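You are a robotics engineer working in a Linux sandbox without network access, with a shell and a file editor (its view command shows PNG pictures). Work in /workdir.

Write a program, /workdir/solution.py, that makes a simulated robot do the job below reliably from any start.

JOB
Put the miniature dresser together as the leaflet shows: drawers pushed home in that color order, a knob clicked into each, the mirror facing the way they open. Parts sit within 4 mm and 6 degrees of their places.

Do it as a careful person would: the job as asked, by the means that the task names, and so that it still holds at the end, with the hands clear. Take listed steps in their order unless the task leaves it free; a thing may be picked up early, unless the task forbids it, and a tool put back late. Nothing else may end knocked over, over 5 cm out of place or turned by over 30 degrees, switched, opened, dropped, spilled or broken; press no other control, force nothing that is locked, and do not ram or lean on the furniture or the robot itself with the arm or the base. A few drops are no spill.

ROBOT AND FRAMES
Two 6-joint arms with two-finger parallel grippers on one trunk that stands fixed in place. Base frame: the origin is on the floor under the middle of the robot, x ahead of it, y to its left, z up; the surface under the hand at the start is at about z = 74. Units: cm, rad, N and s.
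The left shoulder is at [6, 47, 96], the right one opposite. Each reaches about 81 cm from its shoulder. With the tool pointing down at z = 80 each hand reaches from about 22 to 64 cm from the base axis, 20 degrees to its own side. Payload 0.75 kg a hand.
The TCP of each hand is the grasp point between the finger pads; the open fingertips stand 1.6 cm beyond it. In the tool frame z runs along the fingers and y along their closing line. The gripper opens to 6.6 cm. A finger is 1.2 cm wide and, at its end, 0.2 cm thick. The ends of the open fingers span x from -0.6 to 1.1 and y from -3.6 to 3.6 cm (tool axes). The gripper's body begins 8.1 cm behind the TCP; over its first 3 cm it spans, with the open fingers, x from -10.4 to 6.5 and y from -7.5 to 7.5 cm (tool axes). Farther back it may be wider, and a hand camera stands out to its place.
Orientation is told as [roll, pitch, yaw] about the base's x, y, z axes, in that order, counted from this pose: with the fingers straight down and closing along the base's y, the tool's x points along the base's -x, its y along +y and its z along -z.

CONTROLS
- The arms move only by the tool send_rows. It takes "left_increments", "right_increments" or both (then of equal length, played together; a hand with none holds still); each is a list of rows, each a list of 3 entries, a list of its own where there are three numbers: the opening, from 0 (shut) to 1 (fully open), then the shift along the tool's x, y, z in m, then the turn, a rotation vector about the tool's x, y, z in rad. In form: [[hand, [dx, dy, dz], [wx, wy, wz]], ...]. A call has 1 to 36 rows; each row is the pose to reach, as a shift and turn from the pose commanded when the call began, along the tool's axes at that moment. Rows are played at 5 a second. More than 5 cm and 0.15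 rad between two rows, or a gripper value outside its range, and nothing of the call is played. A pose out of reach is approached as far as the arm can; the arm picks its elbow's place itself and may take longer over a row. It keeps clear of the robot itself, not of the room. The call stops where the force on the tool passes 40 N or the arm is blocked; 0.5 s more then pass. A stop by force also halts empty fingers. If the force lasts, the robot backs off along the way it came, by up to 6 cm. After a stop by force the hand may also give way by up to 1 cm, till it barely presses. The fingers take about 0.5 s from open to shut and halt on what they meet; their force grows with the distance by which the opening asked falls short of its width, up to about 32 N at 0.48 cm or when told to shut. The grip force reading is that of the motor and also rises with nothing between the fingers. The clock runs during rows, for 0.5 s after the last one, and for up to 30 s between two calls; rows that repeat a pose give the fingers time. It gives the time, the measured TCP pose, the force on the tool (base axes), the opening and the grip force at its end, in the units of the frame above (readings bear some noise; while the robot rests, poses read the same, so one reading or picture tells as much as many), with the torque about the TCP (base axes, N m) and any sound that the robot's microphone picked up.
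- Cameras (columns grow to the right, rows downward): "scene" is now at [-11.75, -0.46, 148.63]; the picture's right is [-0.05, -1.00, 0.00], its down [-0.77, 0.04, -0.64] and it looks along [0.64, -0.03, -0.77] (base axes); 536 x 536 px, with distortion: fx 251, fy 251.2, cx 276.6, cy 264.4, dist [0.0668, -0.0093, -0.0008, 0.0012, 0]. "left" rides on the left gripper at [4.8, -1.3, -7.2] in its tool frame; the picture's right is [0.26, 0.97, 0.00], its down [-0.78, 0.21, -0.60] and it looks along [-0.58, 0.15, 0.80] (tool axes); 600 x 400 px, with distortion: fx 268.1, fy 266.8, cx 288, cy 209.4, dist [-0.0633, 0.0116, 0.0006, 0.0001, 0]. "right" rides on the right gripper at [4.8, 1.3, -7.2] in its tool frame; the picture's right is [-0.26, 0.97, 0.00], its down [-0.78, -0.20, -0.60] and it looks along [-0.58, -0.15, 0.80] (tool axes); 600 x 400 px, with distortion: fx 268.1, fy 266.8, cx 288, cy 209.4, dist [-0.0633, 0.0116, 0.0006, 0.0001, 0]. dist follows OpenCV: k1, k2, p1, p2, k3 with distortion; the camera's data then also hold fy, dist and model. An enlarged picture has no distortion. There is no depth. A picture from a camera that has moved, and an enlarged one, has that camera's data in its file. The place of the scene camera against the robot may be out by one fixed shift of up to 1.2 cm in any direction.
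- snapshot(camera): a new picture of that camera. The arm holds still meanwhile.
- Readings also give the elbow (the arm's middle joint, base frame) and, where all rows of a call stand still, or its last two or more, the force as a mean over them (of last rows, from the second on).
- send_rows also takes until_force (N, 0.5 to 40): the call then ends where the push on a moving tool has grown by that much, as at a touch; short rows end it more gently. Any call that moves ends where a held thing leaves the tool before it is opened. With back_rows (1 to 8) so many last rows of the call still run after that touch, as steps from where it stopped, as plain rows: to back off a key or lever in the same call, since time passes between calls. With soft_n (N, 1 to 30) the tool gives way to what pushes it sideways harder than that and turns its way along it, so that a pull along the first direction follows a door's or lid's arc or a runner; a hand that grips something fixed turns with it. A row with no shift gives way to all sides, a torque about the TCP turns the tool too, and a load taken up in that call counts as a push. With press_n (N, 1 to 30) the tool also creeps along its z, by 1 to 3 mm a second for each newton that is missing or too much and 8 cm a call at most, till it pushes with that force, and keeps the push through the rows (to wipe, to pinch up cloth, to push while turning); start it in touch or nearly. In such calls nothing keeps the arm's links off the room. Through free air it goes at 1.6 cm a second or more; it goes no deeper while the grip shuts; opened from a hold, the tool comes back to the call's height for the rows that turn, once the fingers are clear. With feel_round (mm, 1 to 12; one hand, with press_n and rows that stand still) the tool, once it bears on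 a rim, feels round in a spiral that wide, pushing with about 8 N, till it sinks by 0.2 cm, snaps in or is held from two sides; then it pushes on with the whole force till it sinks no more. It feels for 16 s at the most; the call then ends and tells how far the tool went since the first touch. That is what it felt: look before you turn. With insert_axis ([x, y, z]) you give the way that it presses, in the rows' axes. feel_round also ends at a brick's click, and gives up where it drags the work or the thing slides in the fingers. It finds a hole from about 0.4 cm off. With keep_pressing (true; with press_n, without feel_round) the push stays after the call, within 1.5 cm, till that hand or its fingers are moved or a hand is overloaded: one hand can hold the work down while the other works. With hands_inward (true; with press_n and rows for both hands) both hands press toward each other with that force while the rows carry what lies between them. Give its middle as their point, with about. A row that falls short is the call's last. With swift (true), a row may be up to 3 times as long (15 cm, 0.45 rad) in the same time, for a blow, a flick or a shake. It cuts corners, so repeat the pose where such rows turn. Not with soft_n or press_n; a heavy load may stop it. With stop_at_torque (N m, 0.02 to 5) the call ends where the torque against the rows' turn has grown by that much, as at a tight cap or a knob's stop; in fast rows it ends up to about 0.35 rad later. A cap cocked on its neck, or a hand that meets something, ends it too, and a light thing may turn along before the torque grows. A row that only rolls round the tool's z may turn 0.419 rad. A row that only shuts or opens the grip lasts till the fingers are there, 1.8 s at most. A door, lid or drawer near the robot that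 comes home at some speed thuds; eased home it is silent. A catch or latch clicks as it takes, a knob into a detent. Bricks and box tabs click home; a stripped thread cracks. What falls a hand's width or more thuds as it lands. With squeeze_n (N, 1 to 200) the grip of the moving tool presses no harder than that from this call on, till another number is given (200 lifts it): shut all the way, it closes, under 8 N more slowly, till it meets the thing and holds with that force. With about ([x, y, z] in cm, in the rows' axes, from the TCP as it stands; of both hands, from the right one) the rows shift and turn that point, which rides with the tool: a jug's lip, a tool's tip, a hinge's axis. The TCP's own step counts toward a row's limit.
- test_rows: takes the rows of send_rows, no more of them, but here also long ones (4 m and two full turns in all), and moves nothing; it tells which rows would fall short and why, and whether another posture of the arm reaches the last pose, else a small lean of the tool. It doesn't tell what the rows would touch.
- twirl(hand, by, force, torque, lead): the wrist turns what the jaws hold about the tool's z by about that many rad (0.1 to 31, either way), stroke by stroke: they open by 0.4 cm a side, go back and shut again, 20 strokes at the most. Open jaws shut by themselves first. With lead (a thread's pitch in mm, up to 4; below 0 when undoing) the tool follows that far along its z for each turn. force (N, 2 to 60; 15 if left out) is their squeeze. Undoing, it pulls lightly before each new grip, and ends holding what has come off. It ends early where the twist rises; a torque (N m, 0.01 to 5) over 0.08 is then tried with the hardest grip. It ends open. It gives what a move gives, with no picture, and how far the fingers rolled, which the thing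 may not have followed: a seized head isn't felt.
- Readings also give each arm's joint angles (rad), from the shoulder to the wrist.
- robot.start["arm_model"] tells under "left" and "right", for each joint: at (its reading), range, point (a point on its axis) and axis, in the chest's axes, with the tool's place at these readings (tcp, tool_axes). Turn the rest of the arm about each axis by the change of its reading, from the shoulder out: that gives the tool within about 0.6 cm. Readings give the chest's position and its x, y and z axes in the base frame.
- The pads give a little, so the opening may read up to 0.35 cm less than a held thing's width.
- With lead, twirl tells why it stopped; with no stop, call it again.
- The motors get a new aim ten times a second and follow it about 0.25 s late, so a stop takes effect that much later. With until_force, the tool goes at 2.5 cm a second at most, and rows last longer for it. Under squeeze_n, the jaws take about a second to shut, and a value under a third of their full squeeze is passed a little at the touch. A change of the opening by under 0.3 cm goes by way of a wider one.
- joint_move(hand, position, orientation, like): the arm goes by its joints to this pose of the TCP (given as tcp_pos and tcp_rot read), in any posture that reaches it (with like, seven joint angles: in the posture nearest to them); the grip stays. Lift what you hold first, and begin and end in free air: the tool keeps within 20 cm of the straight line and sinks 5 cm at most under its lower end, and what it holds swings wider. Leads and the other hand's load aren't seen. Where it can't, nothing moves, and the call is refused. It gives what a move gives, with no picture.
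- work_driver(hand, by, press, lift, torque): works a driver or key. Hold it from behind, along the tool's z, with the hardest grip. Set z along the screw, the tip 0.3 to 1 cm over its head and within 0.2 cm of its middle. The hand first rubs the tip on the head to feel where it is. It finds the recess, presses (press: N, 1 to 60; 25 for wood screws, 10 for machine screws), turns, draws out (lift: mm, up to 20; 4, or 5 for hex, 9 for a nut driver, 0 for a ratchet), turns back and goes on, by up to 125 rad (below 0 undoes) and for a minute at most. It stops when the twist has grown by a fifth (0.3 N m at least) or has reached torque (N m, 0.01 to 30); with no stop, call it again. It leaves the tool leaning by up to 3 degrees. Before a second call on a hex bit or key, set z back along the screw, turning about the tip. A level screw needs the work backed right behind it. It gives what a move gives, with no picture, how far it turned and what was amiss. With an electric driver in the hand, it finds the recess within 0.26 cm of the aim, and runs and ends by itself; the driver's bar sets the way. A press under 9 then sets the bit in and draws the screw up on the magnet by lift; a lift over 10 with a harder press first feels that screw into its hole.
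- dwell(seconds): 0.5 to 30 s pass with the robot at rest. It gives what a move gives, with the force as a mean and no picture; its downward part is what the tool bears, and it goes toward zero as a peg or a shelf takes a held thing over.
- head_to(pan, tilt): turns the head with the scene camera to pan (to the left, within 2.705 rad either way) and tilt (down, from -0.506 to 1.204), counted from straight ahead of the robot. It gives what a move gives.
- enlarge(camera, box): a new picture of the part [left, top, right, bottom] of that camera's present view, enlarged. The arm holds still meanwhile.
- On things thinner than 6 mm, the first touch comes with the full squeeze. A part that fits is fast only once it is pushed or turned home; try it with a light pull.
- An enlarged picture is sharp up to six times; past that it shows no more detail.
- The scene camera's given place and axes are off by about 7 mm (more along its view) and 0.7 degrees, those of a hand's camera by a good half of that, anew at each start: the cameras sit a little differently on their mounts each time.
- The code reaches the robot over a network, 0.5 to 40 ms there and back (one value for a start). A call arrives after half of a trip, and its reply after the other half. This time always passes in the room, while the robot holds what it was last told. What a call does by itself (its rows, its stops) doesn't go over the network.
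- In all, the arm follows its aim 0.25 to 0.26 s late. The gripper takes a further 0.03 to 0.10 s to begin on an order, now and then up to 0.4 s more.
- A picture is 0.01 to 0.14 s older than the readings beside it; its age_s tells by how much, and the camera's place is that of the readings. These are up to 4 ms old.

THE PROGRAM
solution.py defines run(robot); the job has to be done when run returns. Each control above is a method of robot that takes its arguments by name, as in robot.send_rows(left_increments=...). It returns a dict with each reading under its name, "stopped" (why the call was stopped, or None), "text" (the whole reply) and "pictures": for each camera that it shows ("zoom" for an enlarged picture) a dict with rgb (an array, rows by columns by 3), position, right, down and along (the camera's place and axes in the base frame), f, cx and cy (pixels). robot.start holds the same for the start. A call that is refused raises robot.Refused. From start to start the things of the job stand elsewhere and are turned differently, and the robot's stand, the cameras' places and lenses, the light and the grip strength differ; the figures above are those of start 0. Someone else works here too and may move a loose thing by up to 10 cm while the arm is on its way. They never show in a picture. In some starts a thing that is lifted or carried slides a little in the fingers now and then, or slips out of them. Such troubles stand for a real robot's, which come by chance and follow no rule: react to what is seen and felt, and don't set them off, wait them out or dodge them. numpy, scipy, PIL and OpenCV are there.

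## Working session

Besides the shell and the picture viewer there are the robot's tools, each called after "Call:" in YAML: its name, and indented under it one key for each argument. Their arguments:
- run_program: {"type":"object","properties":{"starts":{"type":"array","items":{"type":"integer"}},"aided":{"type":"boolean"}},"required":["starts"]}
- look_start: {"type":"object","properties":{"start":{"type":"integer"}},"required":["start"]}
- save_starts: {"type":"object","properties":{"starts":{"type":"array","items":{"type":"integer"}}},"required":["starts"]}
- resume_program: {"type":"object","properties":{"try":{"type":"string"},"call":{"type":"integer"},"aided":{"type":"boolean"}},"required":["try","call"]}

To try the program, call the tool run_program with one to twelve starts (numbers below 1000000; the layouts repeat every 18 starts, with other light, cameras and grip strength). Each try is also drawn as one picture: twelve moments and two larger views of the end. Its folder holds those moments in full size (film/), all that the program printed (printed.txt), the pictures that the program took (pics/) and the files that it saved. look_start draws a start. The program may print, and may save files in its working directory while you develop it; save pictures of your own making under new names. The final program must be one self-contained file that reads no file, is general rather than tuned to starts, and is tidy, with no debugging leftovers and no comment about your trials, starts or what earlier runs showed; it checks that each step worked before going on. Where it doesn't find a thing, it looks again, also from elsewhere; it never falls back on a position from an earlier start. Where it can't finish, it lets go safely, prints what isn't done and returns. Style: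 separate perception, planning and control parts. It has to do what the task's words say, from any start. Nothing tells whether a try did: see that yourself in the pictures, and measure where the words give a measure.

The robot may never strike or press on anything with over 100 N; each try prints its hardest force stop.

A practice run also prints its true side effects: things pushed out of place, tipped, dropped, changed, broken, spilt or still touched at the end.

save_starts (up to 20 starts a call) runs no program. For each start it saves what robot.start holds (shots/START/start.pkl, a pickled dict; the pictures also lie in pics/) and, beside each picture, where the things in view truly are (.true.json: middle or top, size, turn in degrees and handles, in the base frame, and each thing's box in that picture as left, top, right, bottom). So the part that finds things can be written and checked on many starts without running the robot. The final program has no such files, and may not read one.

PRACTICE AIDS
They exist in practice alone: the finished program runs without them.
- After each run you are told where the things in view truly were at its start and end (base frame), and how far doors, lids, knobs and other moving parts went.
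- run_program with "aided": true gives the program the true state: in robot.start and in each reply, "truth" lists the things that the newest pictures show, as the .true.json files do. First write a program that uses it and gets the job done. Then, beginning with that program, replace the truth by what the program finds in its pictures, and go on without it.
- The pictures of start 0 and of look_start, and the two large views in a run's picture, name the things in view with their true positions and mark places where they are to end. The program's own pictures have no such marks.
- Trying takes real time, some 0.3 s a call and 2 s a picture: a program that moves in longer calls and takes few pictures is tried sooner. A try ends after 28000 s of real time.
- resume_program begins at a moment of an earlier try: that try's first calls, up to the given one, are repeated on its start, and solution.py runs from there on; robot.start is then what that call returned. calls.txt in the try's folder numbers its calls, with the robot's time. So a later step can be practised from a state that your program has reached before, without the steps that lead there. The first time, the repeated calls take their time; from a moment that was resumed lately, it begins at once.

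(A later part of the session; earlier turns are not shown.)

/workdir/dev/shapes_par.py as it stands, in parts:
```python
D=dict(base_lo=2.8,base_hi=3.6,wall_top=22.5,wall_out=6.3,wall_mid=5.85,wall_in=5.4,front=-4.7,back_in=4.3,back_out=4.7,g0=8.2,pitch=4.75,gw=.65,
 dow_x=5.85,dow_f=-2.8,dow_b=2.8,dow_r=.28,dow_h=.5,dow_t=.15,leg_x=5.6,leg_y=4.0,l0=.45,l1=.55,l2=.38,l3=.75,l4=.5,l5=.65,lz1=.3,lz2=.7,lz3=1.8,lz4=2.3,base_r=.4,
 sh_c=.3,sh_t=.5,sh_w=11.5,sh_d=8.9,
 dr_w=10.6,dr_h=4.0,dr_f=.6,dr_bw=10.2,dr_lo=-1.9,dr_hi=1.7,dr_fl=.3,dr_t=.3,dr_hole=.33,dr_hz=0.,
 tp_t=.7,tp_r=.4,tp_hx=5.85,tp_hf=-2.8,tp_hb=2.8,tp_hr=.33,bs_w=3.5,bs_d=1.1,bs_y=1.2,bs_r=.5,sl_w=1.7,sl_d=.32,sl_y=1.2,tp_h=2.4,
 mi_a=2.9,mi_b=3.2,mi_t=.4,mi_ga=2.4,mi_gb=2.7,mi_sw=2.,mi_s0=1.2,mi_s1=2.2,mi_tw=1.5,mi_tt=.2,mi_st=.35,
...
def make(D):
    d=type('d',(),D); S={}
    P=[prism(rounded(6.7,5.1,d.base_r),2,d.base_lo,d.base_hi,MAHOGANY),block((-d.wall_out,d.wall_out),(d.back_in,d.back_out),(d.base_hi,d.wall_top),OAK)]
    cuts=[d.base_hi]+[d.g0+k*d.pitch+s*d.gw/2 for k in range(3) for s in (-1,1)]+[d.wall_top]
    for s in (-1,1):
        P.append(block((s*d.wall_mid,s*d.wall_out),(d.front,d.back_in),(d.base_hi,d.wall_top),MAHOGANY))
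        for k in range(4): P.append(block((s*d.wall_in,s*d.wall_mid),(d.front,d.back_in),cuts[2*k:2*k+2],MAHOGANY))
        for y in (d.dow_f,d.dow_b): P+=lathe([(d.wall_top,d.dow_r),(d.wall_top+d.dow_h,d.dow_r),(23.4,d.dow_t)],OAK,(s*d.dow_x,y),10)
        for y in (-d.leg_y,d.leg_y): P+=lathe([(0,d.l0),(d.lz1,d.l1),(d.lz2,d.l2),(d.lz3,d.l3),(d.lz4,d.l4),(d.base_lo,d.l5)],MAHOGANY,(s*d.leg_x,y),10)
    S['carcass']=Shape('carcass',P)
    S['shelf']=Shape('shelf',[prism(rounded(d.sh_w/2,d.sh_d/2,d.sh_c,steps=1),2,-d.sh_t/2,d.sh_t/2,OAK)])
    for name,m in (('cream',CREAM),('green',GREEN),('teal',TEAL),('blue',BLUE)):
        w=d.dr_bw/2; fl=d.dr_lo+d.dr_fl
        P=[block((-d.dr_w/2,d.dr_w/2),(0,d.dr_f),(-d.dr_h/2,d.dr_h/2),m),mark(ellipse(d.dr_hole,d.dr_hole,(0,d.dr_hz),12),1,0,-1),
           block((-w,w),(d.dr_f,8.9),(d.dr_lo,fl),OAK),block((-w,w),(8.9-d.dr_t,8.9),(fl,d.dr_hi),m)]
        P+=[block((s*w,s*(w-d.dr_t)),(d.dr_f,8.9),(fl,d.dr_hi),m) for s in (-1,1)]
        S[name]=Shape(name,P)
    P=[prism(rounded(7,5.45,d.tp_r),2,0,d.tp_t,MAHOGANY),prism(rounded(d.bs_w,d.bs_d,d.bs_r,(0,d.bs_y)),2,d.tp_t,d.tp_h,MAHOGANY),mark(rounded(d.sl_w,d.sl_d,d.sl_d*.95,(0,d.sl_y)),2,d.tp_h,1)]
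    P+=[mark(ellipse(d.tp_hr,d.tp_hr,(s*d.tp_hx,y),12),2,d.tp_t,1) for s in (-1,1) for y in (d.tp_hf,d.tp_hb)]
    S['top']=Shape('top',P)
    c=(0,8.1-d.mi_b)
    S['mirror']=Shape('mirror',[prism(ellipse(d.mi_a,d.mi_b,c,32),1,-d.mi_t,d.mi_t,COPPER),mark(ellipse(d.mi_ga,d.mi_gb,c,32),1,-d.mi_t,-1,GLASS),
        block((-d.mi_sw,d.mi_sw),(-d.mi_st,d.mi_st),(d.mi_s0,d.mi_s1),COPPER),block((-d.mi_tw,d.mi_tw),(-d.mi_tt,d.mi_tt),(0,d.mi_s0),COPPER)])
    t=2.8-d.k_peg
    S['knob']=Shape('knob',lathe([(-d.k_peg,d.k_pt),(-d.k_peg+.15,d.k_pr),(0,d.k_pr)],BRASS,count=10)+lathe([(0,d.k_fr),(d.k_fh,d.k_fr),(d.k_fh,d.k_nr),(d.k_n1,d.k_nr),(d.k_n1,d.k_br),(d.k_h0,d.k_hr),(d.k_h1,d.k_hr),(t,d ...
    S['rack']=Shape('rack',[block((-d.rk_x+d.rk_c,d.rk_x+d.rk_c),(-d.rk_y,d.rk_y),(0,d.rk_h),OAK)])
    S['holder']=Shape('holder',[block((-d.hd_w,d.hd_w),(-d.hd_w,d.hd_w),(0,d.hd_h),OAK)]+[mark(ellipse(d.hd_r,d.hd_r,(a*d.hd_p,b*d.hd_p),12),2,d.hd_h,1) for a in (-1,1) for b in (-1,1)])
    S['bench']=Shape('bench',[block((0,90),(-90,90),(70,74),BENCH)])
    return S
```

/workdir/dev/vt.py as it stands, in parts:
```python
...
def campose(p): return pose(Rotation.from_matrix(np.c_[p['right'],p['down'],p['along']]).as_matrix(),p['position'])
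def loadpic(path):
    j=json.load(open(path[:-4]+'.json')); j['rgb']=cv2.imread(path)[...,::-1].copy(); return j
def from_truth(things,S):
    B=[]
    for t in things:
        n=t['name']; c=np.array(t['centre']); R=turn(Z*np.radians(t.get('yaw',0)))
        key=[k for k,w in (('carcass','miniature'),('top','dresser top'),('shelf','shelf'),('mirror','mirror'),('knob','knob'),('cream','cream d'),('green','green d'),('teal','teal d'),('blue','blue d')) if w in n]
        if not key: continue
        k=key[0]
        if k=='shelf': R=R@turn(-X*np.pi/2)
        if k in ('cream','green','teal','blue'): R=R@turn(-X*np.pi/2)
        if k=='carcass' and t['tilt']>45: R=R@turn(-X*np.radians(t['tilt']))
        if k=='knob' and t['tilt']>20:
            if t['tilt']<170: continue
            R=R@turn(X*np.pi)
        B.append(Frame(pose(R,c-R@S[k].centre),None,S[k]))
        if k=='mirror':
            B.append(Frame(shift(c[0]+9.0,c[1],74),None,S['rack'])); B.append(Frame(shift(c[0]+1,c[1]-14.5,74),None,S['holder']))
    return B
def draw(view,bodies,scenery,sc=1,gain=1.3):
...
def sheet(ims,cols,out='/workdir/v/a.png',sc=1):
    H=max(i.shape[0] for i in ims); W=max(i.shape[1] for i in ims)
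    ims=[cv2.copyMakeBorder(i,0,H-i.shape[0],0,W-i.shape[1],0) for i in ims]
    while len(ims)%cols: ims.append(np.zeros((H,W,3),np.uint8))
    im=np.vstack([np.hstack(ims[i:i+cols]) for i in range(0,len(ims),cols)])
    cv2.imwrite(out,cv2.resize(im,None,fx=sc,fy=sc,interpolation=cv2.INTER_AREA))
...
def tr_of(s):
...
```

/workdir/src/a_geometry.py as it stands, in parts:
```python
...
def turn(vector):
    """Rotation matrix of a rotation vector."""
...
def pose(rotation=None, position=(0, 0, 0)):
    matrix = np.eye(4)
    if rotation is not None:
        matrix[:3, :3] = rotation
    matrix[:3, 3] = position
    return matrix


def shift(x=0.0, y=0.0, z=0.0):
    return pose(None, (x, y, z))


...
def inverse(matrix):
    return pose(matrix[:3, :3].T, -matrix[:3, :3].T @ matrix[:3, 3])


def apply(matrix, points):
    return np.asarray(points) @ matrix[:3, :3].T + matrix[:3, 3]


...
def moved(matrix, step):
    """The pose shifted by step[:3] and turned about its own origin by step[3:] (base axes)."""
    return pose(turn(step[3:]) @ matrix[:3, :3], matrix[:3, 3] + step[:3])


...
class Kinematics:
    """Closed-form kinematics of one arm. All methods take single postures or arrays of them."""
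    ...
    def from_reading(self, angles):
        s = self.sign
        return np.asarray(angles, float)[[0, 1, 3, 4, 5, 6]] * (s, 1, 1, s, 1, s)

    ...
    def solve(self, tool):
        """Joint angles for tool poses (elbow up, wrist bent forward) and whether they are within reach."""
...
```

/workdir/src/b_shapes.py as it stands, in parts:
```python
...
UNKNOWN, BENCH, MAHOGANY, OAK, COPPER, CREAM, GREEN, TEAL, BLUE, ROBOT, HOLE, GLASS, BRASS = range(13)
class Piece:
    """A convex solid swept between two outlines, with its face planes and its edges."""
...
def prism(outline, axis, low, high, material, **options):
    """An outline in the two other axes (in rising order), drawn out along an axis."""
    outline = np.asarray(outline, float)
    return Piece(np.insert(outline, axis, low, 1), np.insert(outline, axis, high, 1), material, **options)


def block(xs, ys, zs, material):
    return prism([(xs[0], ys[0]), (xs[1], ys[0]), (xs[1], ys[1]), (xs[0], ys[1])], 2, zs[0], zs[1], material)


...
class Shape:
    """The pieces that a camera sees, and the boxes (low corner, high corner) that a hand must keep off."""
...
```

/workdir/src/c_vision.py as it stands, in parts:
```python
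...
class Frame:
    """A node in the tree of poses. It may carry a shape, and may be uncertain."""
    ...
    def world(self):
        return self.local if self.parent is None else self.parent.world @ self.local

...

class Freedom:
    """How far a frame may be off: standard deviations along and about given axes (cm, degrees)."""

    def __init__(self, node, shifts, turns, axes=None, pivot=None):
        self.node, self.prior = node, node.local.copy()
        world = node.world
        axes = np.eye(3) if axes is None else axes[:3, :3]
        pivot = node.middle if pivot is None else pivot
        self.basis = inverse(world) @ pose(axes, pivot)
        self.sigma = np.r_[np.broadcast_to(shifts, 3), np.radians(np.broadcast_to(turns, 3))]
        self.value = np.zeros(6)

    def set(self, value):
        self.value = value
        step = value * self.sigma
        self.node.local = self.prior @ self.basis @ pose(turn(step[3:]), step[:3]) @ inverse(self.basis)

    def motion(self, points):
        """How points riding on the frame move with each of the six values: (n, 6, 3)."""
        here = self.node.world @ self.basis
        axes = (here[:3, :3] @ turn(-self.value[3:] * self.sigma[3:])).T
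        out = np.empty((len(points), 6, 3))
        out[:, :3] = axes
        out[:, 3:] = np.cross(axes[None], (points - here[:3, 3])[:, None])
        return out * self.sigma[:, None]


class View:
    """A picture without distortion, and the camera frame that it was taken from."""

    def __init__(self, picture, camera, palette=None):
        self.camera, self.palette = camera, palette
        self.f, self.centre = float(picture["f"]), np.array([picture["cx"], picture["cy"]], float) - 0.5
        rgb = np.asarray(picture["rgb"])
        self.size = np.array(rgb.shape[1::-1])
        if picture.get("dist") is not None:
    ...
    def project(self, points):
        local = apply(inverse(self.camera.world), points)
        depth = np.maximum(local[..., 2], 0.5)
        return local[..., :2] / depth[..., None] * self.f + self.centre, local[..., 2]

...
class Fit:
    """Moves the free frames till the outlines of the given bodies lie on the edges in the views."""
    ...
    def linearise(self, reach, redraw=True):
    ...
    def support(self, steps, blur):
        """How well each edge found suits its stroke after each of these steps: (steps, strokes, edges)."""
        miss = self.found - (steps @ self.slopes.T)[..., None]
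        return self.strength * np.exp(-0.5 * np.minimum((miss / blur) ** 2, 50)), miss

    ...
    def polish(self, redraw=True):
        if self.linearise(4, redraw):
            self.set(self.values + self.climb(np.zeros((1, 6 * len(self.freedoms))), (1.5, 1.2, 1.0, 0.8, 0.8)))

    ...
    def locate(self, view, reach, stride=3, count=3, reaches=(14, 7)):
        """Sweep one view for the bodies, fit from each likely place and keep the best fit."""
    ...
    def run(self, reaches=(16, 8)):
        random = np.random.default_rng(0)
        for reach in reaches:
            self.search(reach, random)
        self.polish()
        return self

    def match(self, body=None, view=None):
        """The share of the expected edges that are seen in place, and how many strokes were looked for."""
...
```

```bash
cd /workdir
python - <<'E'
s=open('/workdir/src/c_vision.py').read()
old=s[s.index('class Freedom:'):s.index('class View:')]
new='''class Freedom:
    """How far a frame may be off: standard deviations along and about given axes (cm, degrees), or a covariance."""

    def __init__(self, node, shifts=0.0, turns=0.0, axes=None, pivot=None, covariance=None):
        self.node, self.prior = node, node.local.copy()
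        axes = np.eye(3) if axes is None else axes[:3, :3]
        self.basis = inverse(node.world) @ pose(axes, node.middle if pivot is None else pivot)
        if covariance is None:
            self.root = np.diag(np.r_[np.broadcast_to(shifts, 3), np.radians(np.broadcast_to(turns, 3))])
        else:
            self.root = np.linalg.cholesky(covariance)
        self.value = np.zeros(6)

    def set(self, value):
        self.value = value
        step = self.root @ value
        self.node.local = self.prior @ self.basis @ pose(turn(step[3:]), step[:3]) @ inverse(self.basis)

    def motion(self, points):
        """How points riding on the frame move with each of the six values: (n, 6, 3)."""
        here = self.node.world @ self.basis
        axes = (here[:3, :3] @ turn(-self.root[3:] @ self.value)).T
        out = np.empty((len(points), 6, 3))
        out[:, :3] = axes
        out[:, 3:] = np.cross(axes[None], (points - here[:3, 3])[:, None])
        return self.root.T @ out


'''
open('/workdir/src/c_vision.py','w').write(s.replace(old,new))
E
sed -i 's/c\[0\]+9.0/c[0]+8.88/' dev/vt.py
cat >> dev/vt.py <<'E'
def dims_step(fits,D,keys,make=make,prior=.15,reach=4,blurs=(1.5,1.1)):
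    """one GN step on shared dims; each fit has own freedoms (eliminated by Schur)"""
    S=make(D); Sp=[make(dict(D,**{k:D[k]+.01})) for k in keys]
    H=np.eye(len(keys))/prior**2; g=np.zeros(len(keys))
    for F in fits:
        for b in F.scenery:
            if b.name in S: b.shape=S[b.name]
        F.polish()
        if not F.linearise(reach,False): continue
        cols=[]
        for o in F.outlines:
            W=o.body.world; c=np.zeros((len(o.edge),len(keys)))
            for j,s in enumerate(Sp):
                if o.body.name not in s: continue
                a,b=s[o.body.name].edges[:2]
                if len(a)!=len(o.body.shape.edges[0]): continue
                p=a[o.edge]+o.share[:,None]*(b-a)[o.edge]
                if abs(p-o.points).max()>1e-9: c[:,j]=((o.view.project(apply(W,p))[0]-o.pixels)*o.across).sum(1)/.01
            cols.append(c)
        C=np.vstack(cols); sup,miss=F.support(np.zeros((1,len(F.values))),blurs[0]); sup=sup[0]**2; tot=sup.sum(1); pull=(sup*miss[0]).sum(1)/(tot+1e-9); w=.3*F.weight*tot/(tot+.04)
        A=F.slopes; Haa=(A.T*w)@A+np.eye(A.shape[1]); Hac=(A.T*w)@C; ga=A.T@(w*pull)-F.values; Q=np.linalg.solve(Haa,Hac)
        H+=(C.T*w)@C-Hac.T@Q; g+=C.T@(w*pull)-Q.T@ga
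    cov=np.linalg.inv(H); x=cov@g
    for k,v in zip(keys,x): D[k]=float(D[k]+v)
    return dict(zip(keys,np.sqrt(np.diag(cov))))
E
cat > dev/t8.py <<'E'
exec(open('/workdir/dev/vt.py').read())
S=make(D); fits=[]; bench=Frame(np.eye(4),None,S['bench'])
def rest(b): return Freedom(b,(.1,.1,.03) if b.name not in('rack','holder') else (.1,.1,0),(.05,.05,.5) if b.name not in('shelf','mirror','knob') else .3)
def handview(p,B,hand=True):
    cam=Frame(campose(p)); v=View(p,cam); sc=B+[bench]; piv=cam.world[:3,3]+cam.world[:3,2]*8
    F=Fit([v],B,[Freedom(cam,.8,3,pivot=piv)],sc).locate(v,v.f*.14,int(np.clip(v.f/120,3,8)),5,(30,16,8))
    F=Fit([v],B,[Freedom(cam,.8,3,pivot=piv)],sc).run((12,6))
    return v,F
for s in (1,2,5,8):
    d=pickle.load(open(f'runs/006_start{s}/survey.pkl','rb')); B=from_truth(tr_of(s),S); sc=B+[bench]
    cam=Frame(campose(d['full'])); V=[View(p,cam) for p in d['tiles']]
    Fit(V,B,[Freedom(cam,1,.7)],sc).run((40,20,8)); fr=[Freedom(cam,.5,.5)]
    if s==1:
        for r in pickle.load(open('dev/handerr.pkl','rb')):
            if r['start']==1:
                c=Frame(r['true']@r['mount']); V.append(View(r['pic'],c)); fr.append(Freedom(c,.3,.5))
        for f in ['003_start1/pics/0%02d_zoom'%k for k in (9,10,11)]+['005_start1/pics/0%02d_zoom'%k for k in (8,9,13,14,18,22)]:
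            v,F=handview(loadpic(f'runs/{f}.png'),B); print(f,F.match())
            if F.match()[0]>.6: V.append(v); fr.append(Freedom(v.camera,.5,1))
    fits.append(Fit(V,B,fr+[rest(b) for b in B],sc))
d=pickle.load(open('runs/009_start1/log.pkl','rb')); B=[b for b in from_truth(d['truth'] if isinstance(d['truth'],list) else d['truth']['things'],S) if b.name=='carcass']; V=[]; fr=[]
for p in d['pics']:
    v,F=handview(p,B); print('009',F.match())
    if F.match()[0]>.55: V.append(v); fr.append(Freedom(v.camera,.5,1))
fits.append(Fit(V,B,fr,B+[bench]))
pickle.dump([[(v.camera.world) for v in F.views] for F in fits],open('dev/tmp.pkl','wb'))
keys=[k for k in D if k not in ('sh_w','sh_d','dr_w','dr_h','tp_h','mi_a','k_hr','mi_tw','mi_tt','mi_s0','rk_c','k_peg','k_pr','k_pt','k_br')]
for it in range(6):
    t=time.time(); sd=dims_step(fits,D,keys,reach=7 if it<3 else 4,blurs=(3.,) if it<2 else (2.,) if it<4 else (1.2,)); print(it,[round(F.match()[0],3) for F in fits],time.time()-t)
print('  '.join('%s %.3f(%d)'%(k,D[k],sd[k]*1000) for k in keys))
json.dump(D,open('dev/dims.json','w'))
vs=[(v,F) for F in (fits[0],fits[-1]) for v in F.views if v.f>400 and v.size[0]==600]
sheet([draw(v,F.bodies,F.scenery,1,1.8) for v,F in vs],3)
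E
python dev/t8.py
```

```text
003_start1/pics/009_zoom (np.float64(0.5953437930989107), np.float64(279.4452564882886))
003_start1/pics/010_zoom (np.float64(0.775829952219125), np.float64(132.9715065361388))
003_start1/pics/011_zoom (np.float64(0.7476210639439027), np.float64(45.758145924971316))
005_start1/pics/008_zoom (np.float64(0.7313867765808124), np.float64(294.07515415599937))
005_start1/pics/009_zoom (np.float64(0.7825303196989034), np.float64(107.59999999999997))
005_start1/pics/013_zoom (np.float64(0.725832730859523), np.float64(359.36697157718135))
005_start1/pics/014_zoom (np.float64(0.7922665984931649), np.float64(195.6385644507873))
005_start1/pics/018_zoom (np.float64(0.5243941716961329), np.float64(292.11068292430156))
005_start1/pics/022_zoom (np.float64(0.7668750866225839), np.float64(319.1789020335268))
009 (np.float64(0.7196770498462848), np.float64(122.14293879323193))
009 (np.float64(0.7075273122522028), np.float64(266.264134076918))
009 (np.float64(0.6241514793296608), np.float64(318.599007383045))
009 (np.float64(0.6956079080804948), np.float64(293.52080899714133))
009 (np.float64(0.6186153511120334), np.float64(344.2772792844875))
009 (np.float64(0.6812878108615369), np.float64(252.21001559164782))
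009 (np.float64(0.712395493288356), np.float64(319.1500818168711))
009 (np.float64(0.7122508058888178), np.float64(285.08874096850036))
009 (np.float64(0.6908620295092582), np.float64(295.2637518245955))
009 (np.float64(0.7680481346052551), np.float64(331.26569774219837))
0 [np.float64(0.734), np.float64(0.849), np.float64(0.866), np.float64(0.865), np.float64(0.69)] 4.025664806365967
1 [np.float64(0.747), np.float64(0.874), np.float64(0.891), np.float64(0.876), np.float64(0.695)] 3.8097739219665527
2 [np.float64(0.747), np.float64(0.872), np.float64(0.884), np.float64(0.868), np.float64(0.701)] 3.8666539192199707
3 [np.float64(0.759), np.float64(0.881), np.float64(0.9), np.float64(0.892), np.float64(0.71)] 3.7845072746276855
4 [np.float64(0.763), np.float64(0.883), np.float64(0.904), np.float64(0.909), np.float64(0.71)] 3.96124267578125
5 [np.float64(0.77), np.float64(0.884), np.float64(0.909), np.float64(0.915), np.float64(0.715)] 3.925588607788086
base_lo 3.188(16)  base_hi 3.869(16)  wall_top 22.439(14)  wall_out 6.316(4)  wall_mid 5.892(15)  wall_in 5.439(4)  front -4.752(11)  back_in 4.291(13)  back_out 4.773(16)  g0 8.450(19)  pitch 4.711(10)  gw 0.411(15)  dow_x 5.901(7)  dow_f -2.848(19)  dow_b 2.873(24)  dow_r 0.297(6)  dow_h 0.400(26)  dow_t 0.113(10)  leg_x 5.623(8)  leg_y 4.182(10)  l0 0.468(36)  l1 0.693(13)  l2 0.546(17)  l3 0.893(10)  l4 0.603(21)  l5 0.925(28)  lz1 0.253(19)  lz2 0.722(26)  lz3 1.861(19)  lz4 2.518(20)  base_r 0.257(62)  sh_c 0.229(21)  sh_t 0.488(10)  dr_f 0.896(8)  dr_bw 10.389(11)  dr_lo -1.998(7)  dr_hi 1.706(8)  dr_fl 0.345(11)  dr_t 0.305(13)  dr_hole 0.325(11)  dr_hz 0.004(16)  tp_t 0.772(18)  tp_r 0.495(50)  tp_hx 5.848(17)  tp_hf -2.858(24)  tp_hb 2.829(23)  tp_hr 0.337(12)  bs_w 3.482(12)  bs_d 1.150(5)  bs_y 1.153(11)  bs_r 0.427(33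)  sl_w 1.668(14)  sl_d 0.314(5)  sl_y 1.155(12)  mi_b 3.480(30)  mi_t 0.355(8)  mi_ga 2.281(22)  mi_gb 2.821(32)  mi_sw 1.996(42)  mi_s1 2.150(89)  mi_st 0.350(48)  k_fr 0.642(15)  k_fh -0.005(40)  k_nr 0.563(31)  k_n1 0.692(149)  k_h0 0.779(29)  k_h1 1.527(40)  k_tr 0.654(11)  rk_x 10.469(22)  rk_y 6.602(7)  rk_h 1.586(20)  hd_w 4.188(7)  hd_h 1.192(24)  hd_p 2.502(13)  hd_r 0.343(14)
```

View /workdir/v/a.png

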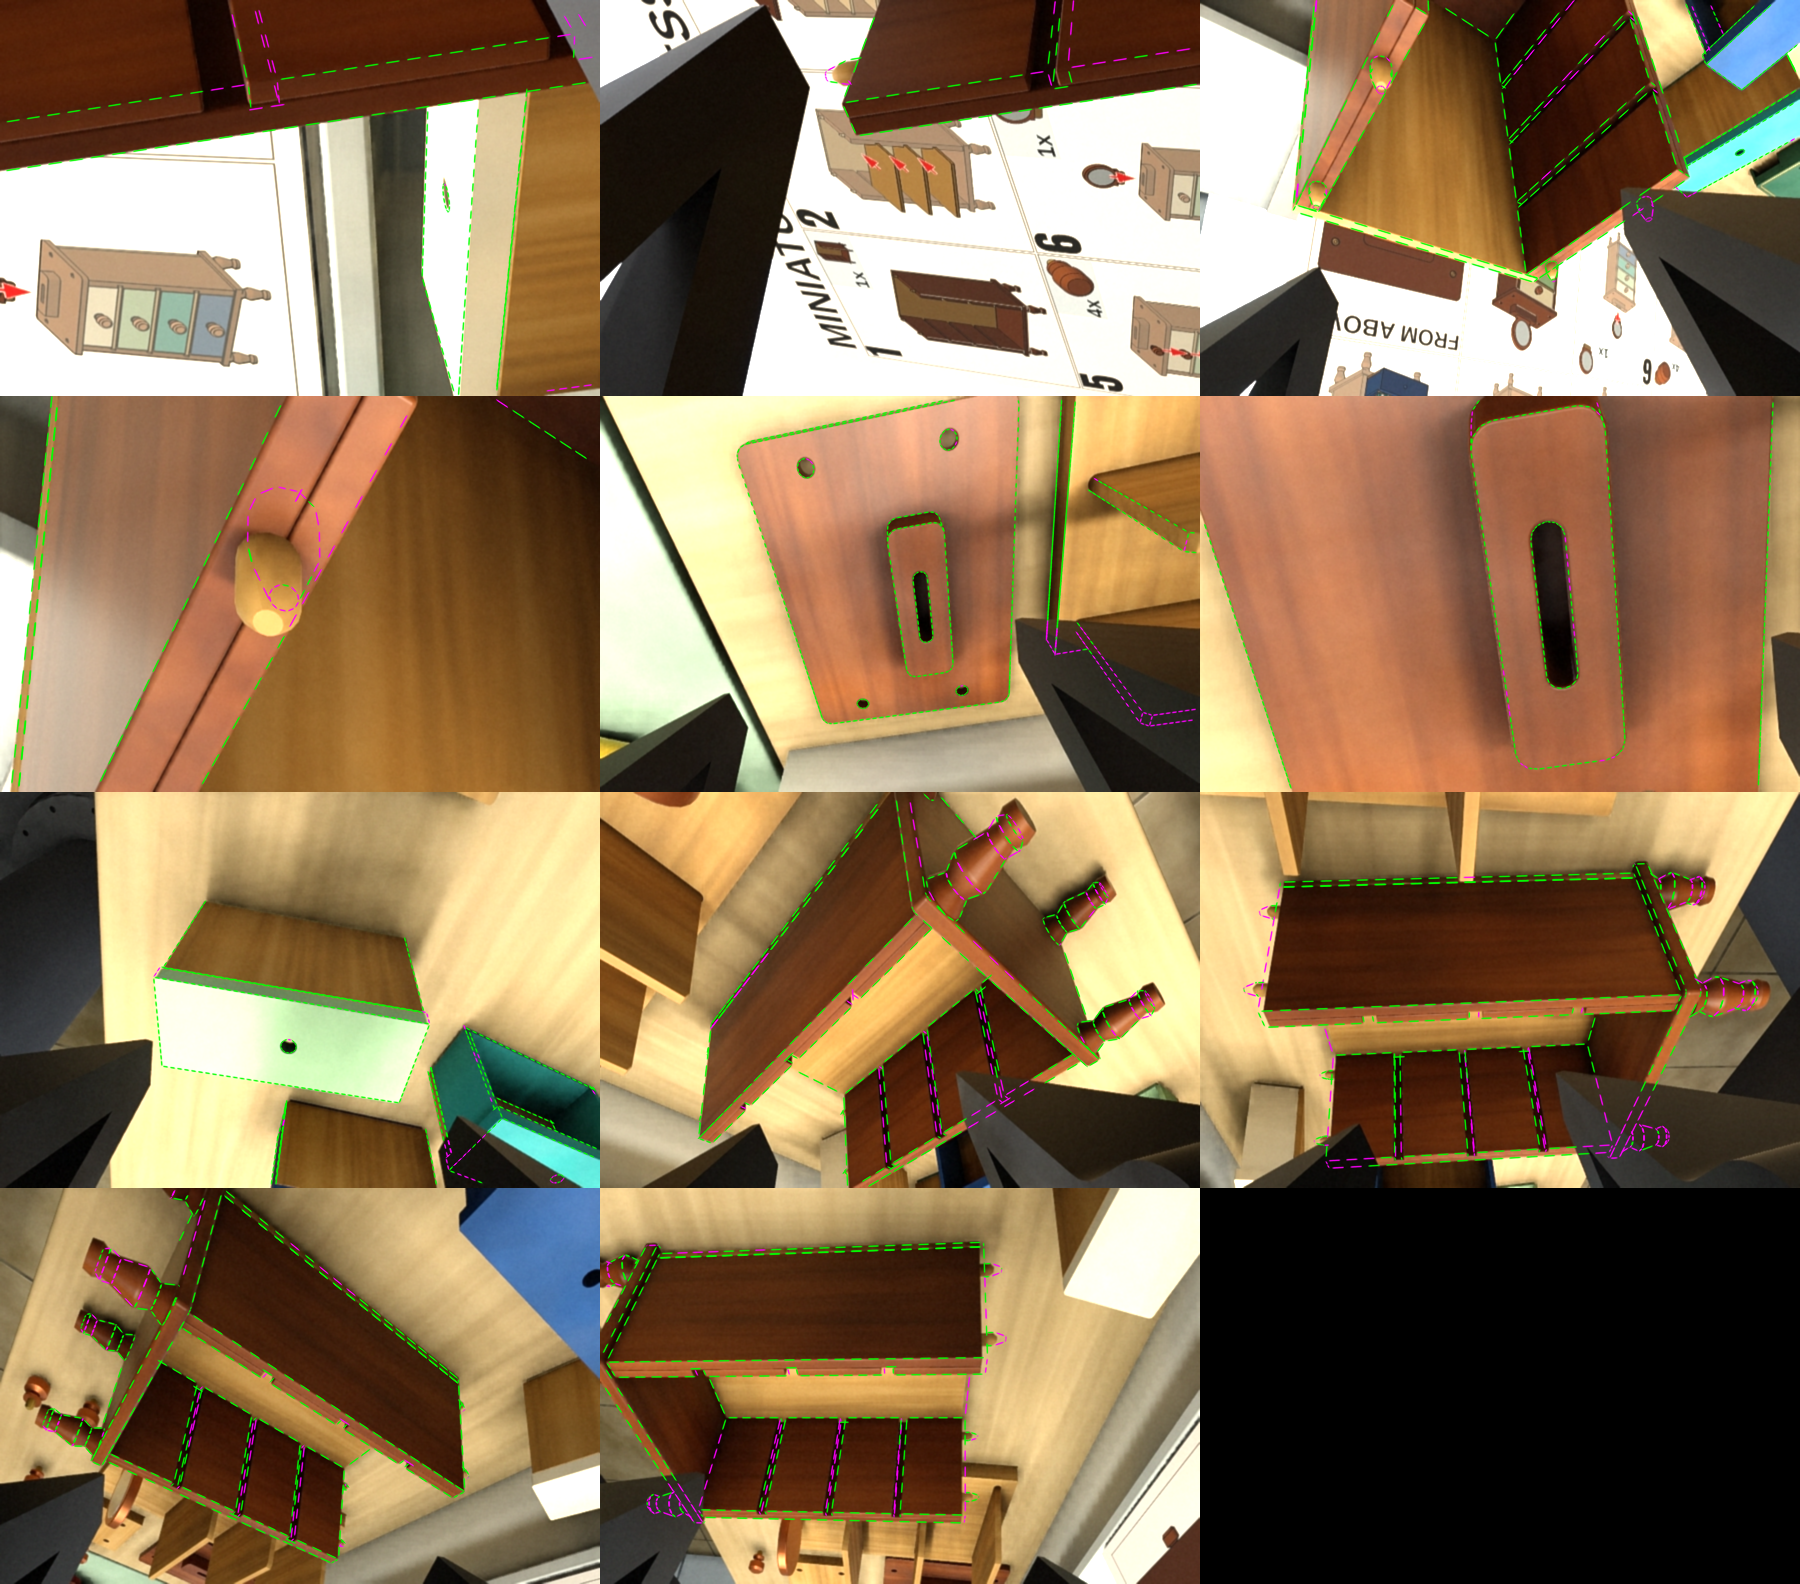

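```bash
cd /workdir && python - <<'E'
import json
D=json.load(open('dev/dims.json'))
D.update(base_lo=3.5,base_hi=4.3,wall_top=22.6,g0=8.75,pitch=4.7,gw=.6,dow_h=.35,dow_t=.15,l0=.62,l1=.68,lz1=.5,l2=.48,lz2=.9,lz3=2.2,l3=.88,lz4=2.85,l4=.6,l5=.85,k_fh=.15,k_nr=.42,k_n1=.6,k_fr=.7,wall_mid=5.87,wall_in=5.42,wall_out=6.32,fl_w=.1,fl_d=.5,tot=23.35)
json.dump(D,open('dev/dims.json','w'))
s=open('dev/shapes_par.py').read()
s=s.replace("P.append(block((s*d.wall_in,s*d.wall_mid),(d.front,d.back_in),cuts[2*k:2*k+2],MAHOGANY))","""
            lo,hi=cuts[2*k:2*k+2]; o=[(d.back_in,lo),(d.back_in,hi)]+([(d.front+d.fl_d,hi),(d.front,hi-d.fl_w)] if k<3 else [(d.front,hi)])+([(d.front,lo+d.fl_w),(d.front+d.fl_d,lo)] if k else [(d.front,lo)])
            P.append(prism(o,0,s*d.wall_in,s*d.wall_mid,MAHOGANY))""").replace("(23.4,d.dow_t)","(d.tot,d.dow_t)")
open('dev/shapes_par.py','w').write(s)
s=open('dev/t8.py').read()
s=s.replace("'k_br')]","'k_br','tot')]").replace("; print(f,F.match())","").replace("; print('009',F.match())","").replace("print(it,[round(F.match()[0],3) for F in fits],time.time()-t)","print(it,np.array([F.match()[0] for F in fits]))")
s=s.replace("sheet([draw(v,F.bodies,F.scenery,1,1.8) for v,F in vs],3)","sheet([draw(v,F.bodies,F.scenery,1.5,1.8) for v,F in [vs[k] for k in (0,2,-4,-3,-2,-1)]],2)")
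s=s.replace("reach=7 if it<3 else 4,blurs=(3.,) if it<2 else (2.,) if it<4 else (1.2,)","reach=5,blurs=(2.,) if it<3 else (1.2,)")
open('dev/t8.py','w').write(s)
E
python dev/t8.py
```

```text
0 [0.78 0.91 0.91 0.93 0.78]
1 [0.78 0.91 0.91 0.92 0.81]
2 [0.79 0.91 0.92 0.92 0.82]
3 [0.79 0.91 0.91 0.92 0.81]
4 [0.79 0.91 0.92 0.93 0.82]
5 [0.79 0.91 0.92 0.93 0.82]
base_lo 3.570(13)  base_hi 4.256(13)  wall_top 22.568(10)  wall_out 6.299(4)  wall_mid 5.820(10)  wall_in 5.423(4)  front -4.728(11)  back_in 4.270(12)  back_out 4.782(16)  g0 8.812(14)  pitch 4.695(7)  gw 0.639(12)  dow_x 5.872(6)  dow_f -2.829(18)  dow_b 2.882(23)  dow_r 0.308(5)  dow_h 0.408(24)  dow_t 0.136(6)  leg_x 5.605(7)  leg_y 4.156(9)  l0 0.605(19)  l1 0.749(11)  l2 0.500(14)  l3 0.913(10)  l4 0.634(19)  l5 0.892(28)  lz1 0.364(15)  lz2 0.783(16)  lz3 2.157(15)  lz4 2.878(17)  base_r 0.288(57)  sh_c 0.227(21)  sh_t 0.489(10)  dr_f 0.906(6)  dr_bw 10.388(11)  dr_lo -1.990(6)  dr_hi 1.687(8)  dr_fl 0.346(11)  dr_t 0.343(13)  dr_hole 0.326(11)  dr_hz 0.003(16)  tp_t 0.784(17)  tp_r 0.493(50)  tp_hx 5.852(17)  tp_hf -2.858(24)  tp_hb 2.834(23)  tp_hr 0.340(12)  bs_w 3.483(12)  bs_d 1.151(5)  bs_y 1.147(11)  bs_r 0.427(33)  sl_w 1.668(14)  sl_d 0.317(5)  sl_y 1.152(12)  mi_b 3.473(30)  mi_t 0.356(8)  mi_ga 2.281(22)  mi_gb 2.816(32)  mi_sw 2.000(41)  mi_s1 1.902(75)  mi_st 0.356(34)  k_fr 0.643(15)  k_fh 0.016(41)  k_nr 0.320(73)  k_n1 0.646(143)  k_h0 0.798(29)  k_h1 1.474(44)  k_tr 0.656(11)  rk_x 10.471(21)  rk_y 6.601(7)  rk_h 1.596(20)  hd_w 4.188(7)  hd_h 1.197(24)  hd_p 2.503(13)  hd_r 0.343(14)  fl_w -0.000(11)  fl_d 0.666(149)
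```

View /workdir/v/a.png

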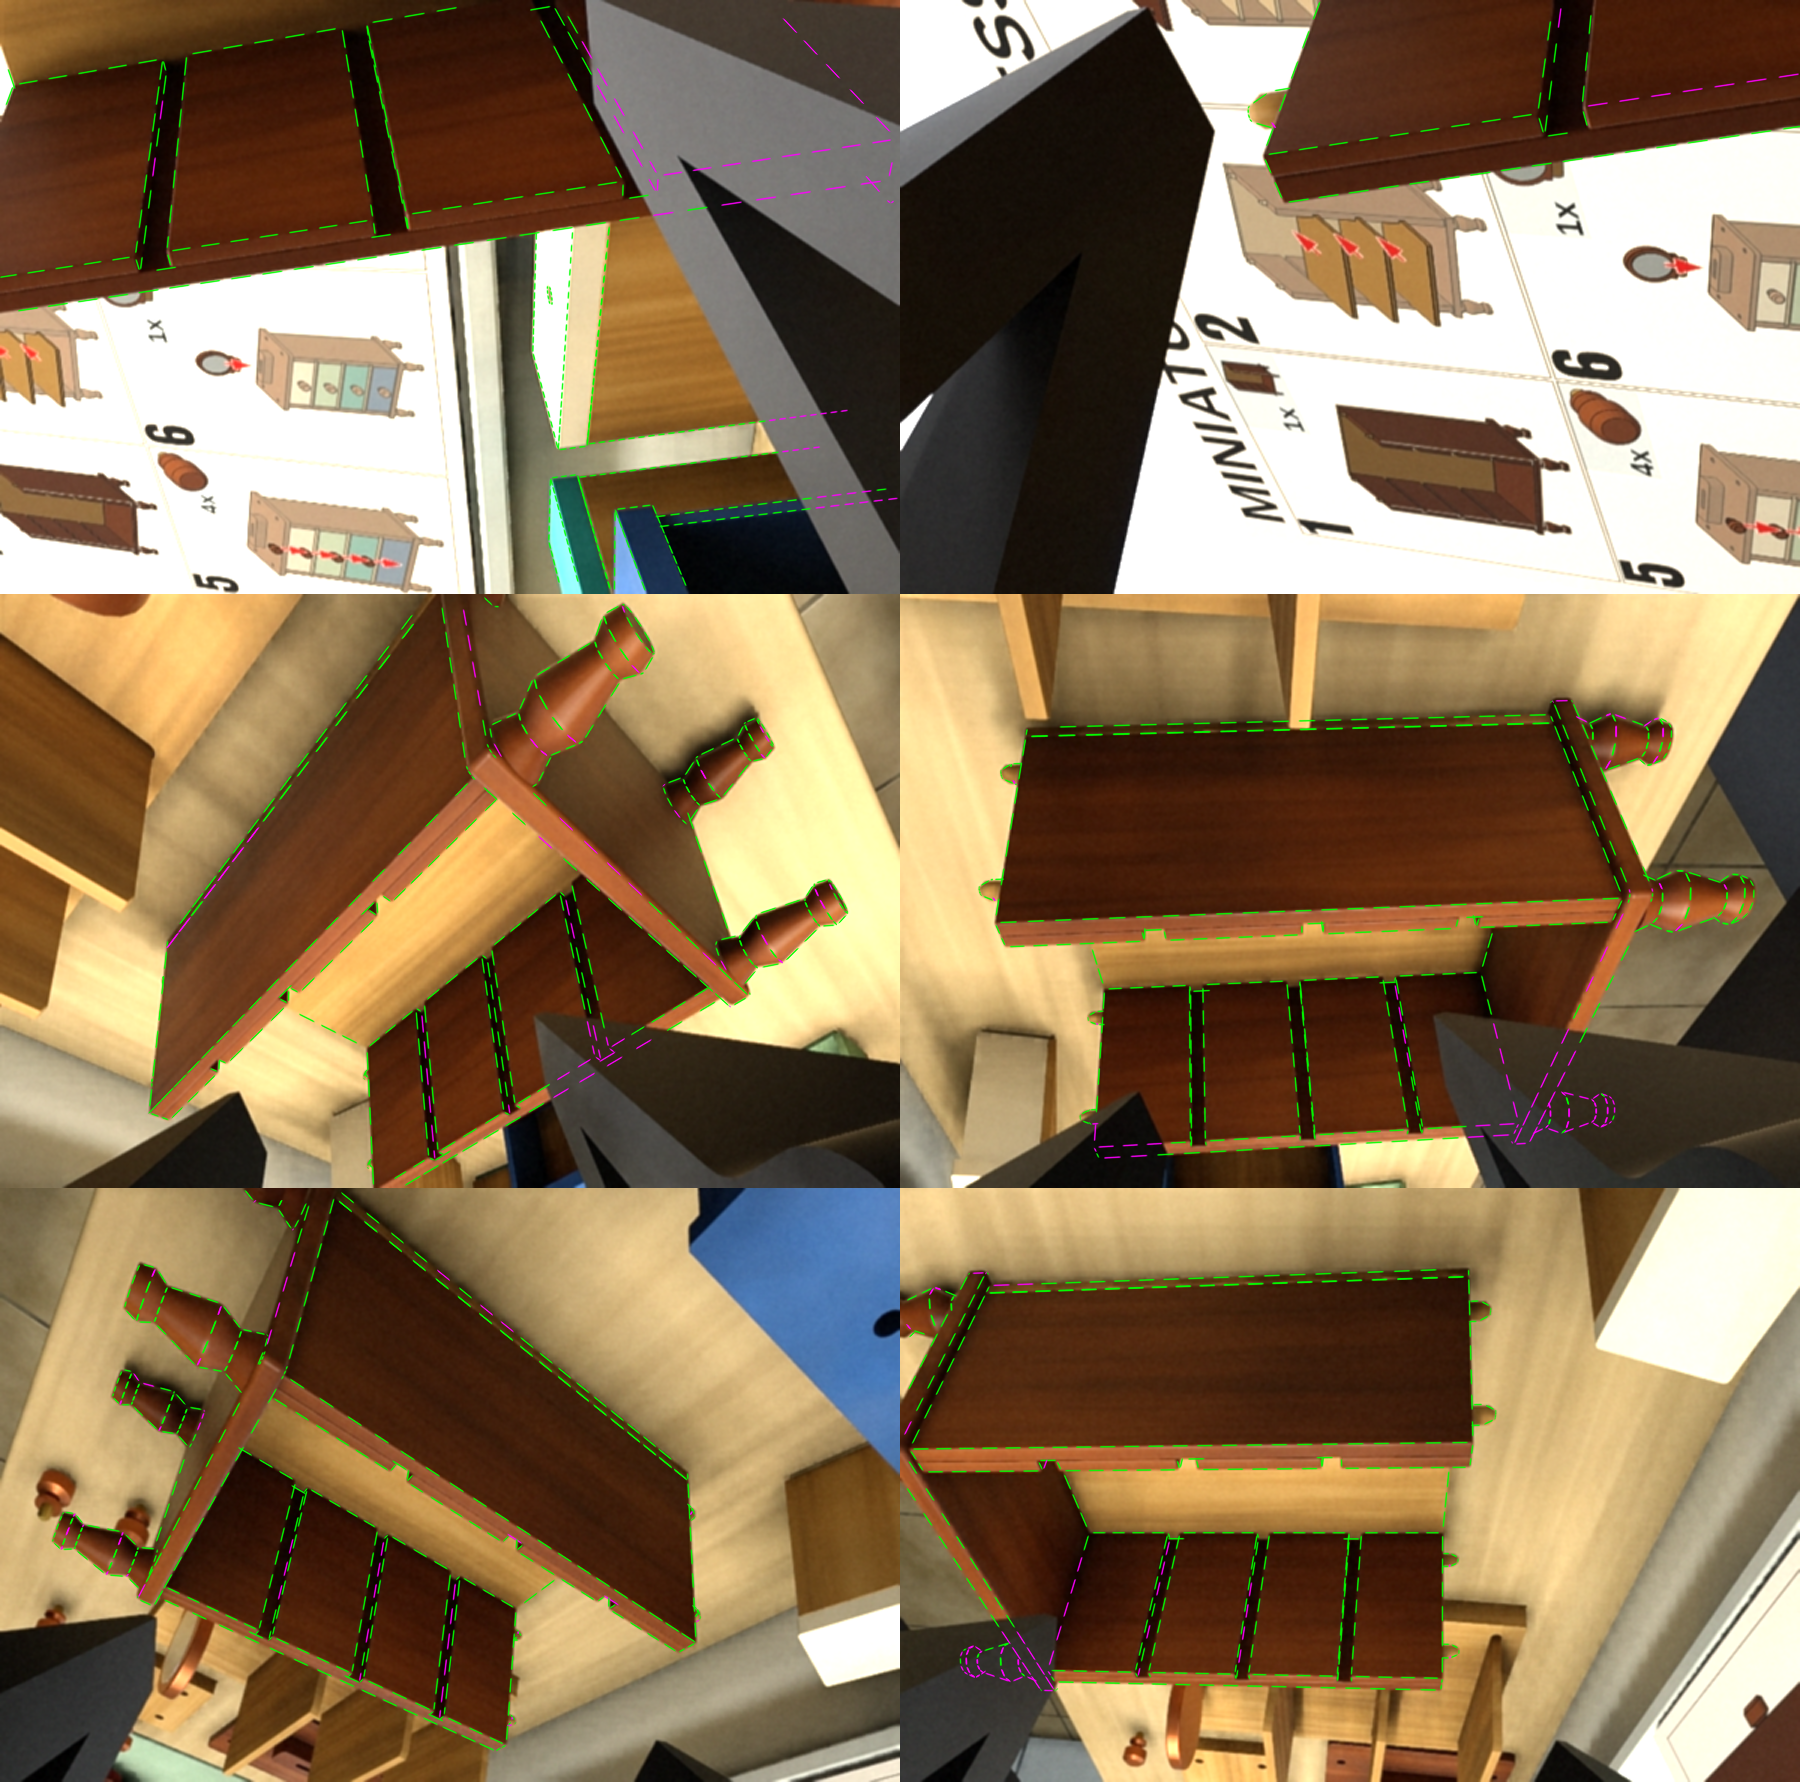

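```bash
cd /workdir && cat > dev/t9.py <<'E'
exec(open('/workdir/dev/vt.py').read())
H=dict(z0=1.6,a0=-.35,b0=.85,i0=0.,o0=.2, z1=-3.0,a1=-2.1,b1=2.2,i1=.15,o1=2.1, z2=-5.6,a2=-3.1,b2=3.0,i2=.4,o2=2.8, z3=-6.6,a3=-2.6,b3=2.5,i3=.5,o3=2.8)
def finger(d,s):
    ring=lambda k:[(d[f'{x}{k}'],s*d[f'{y}{k}'],d[f'z{k}']) for x,y in (('a','i'),('b','i'),('b','o'),('a','o'))]
    return Shape(f'f{s}',[Piece(ring(k),ring(k+1),ROBOT) for k in range(3)])
mk=lambda d:{f'f{s}':finger(d,s) for s in (-1,1)}
S=mk(H); fits=[]
corr={'right':([-.155,.229,-.123],[3,4,-1]),'left':([.209,.093,.198],[2,5,-1])}; dq=np.array([13,6,-1,-30,-7,-40])*1e-3
shots=pickle.load(open('runs/007_start1/log.pkl','rb'))['shots']; K=Kinematics('right',[0,0,96])
scam=None; n={'left':0,'right':0}
for sh in shots:
    tool=Frame(sh['pose']); B=[Frame(shift(y=s*sh['w']/2),tool,S[f'f{s}']) for s in (-1,1)]
    if sh['tag']=='view' or sh['tag'].endswith('h'):
        n[sh['side']]+=1
        if n[sh['side']]>7: continue
        m=inverse(sh['pose'])@campose(sh['pic']); c=corr[sh['side']]; m=moved(m,np.r_[c[0],np.array(c[1])*1e-3]); cam=Frame(m,tool)
        fits.append(Fit([View(sh['pic'],cam)],B,[Freedom(cam,.03,.1)],B))
    elif sh['tag'].endswith('z'):
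        tool.local=K.tool(K.from_reading(sh['q'])+dq); cam=Frame(moved(campose(sh['pic']),np.r_[-.3,.98,.72,np.radians([.09,-.15,-.49])]))
        F=Fit([View(sh['pic'],cam)],B,[Freedom(tool,.1,.3)],B); fits.append(F)
for it in range(14):
    sd=dims_step(fits,H,list(H),mk,.3,reach=14 if it<8 else 5,blurs=(6.,) if it<4 else (3.,) if it<9 else (1.5,))
print('  '.join('%s %.2f(%d)'%(k,H[k],sd[k]*100) for k in H)); print(np.array([F.match()[0] for F in fits]))
sheet([draw(F.views[0],F.bodies,F.scenery,1,2.2) for F in [fits[k] for k in (0,2,4,1,5,7,8,12,13)]],3)
E
python dev/t9.py
```

```text
z0 1.45(1)  a0 -0.11(1)  b0 0.90(1)  i0 -0.03(0)  o0 0.13(1)  z1 -2.65(2)  a1 -1.60(1)  b1 1.71(1)  i1 0.41(0)  o1 2.00(1)  z2 -5.62(1)  a2 -2.62(2)  b2 3.08(1)  i2 0.34(0)  o2 2.80(0)  z3 -6.51(1)  a3 -2.12(4)  b3 2.48(1)  i3 0.42(0)  o3 2.76(1)
[0.65 0.5  0.67 0.56 0.55 0.27 0.72 0.42 0.52 0.57 0.52 0.62 0.62 0.62 0.63 0.6  0.6  0.62]
```

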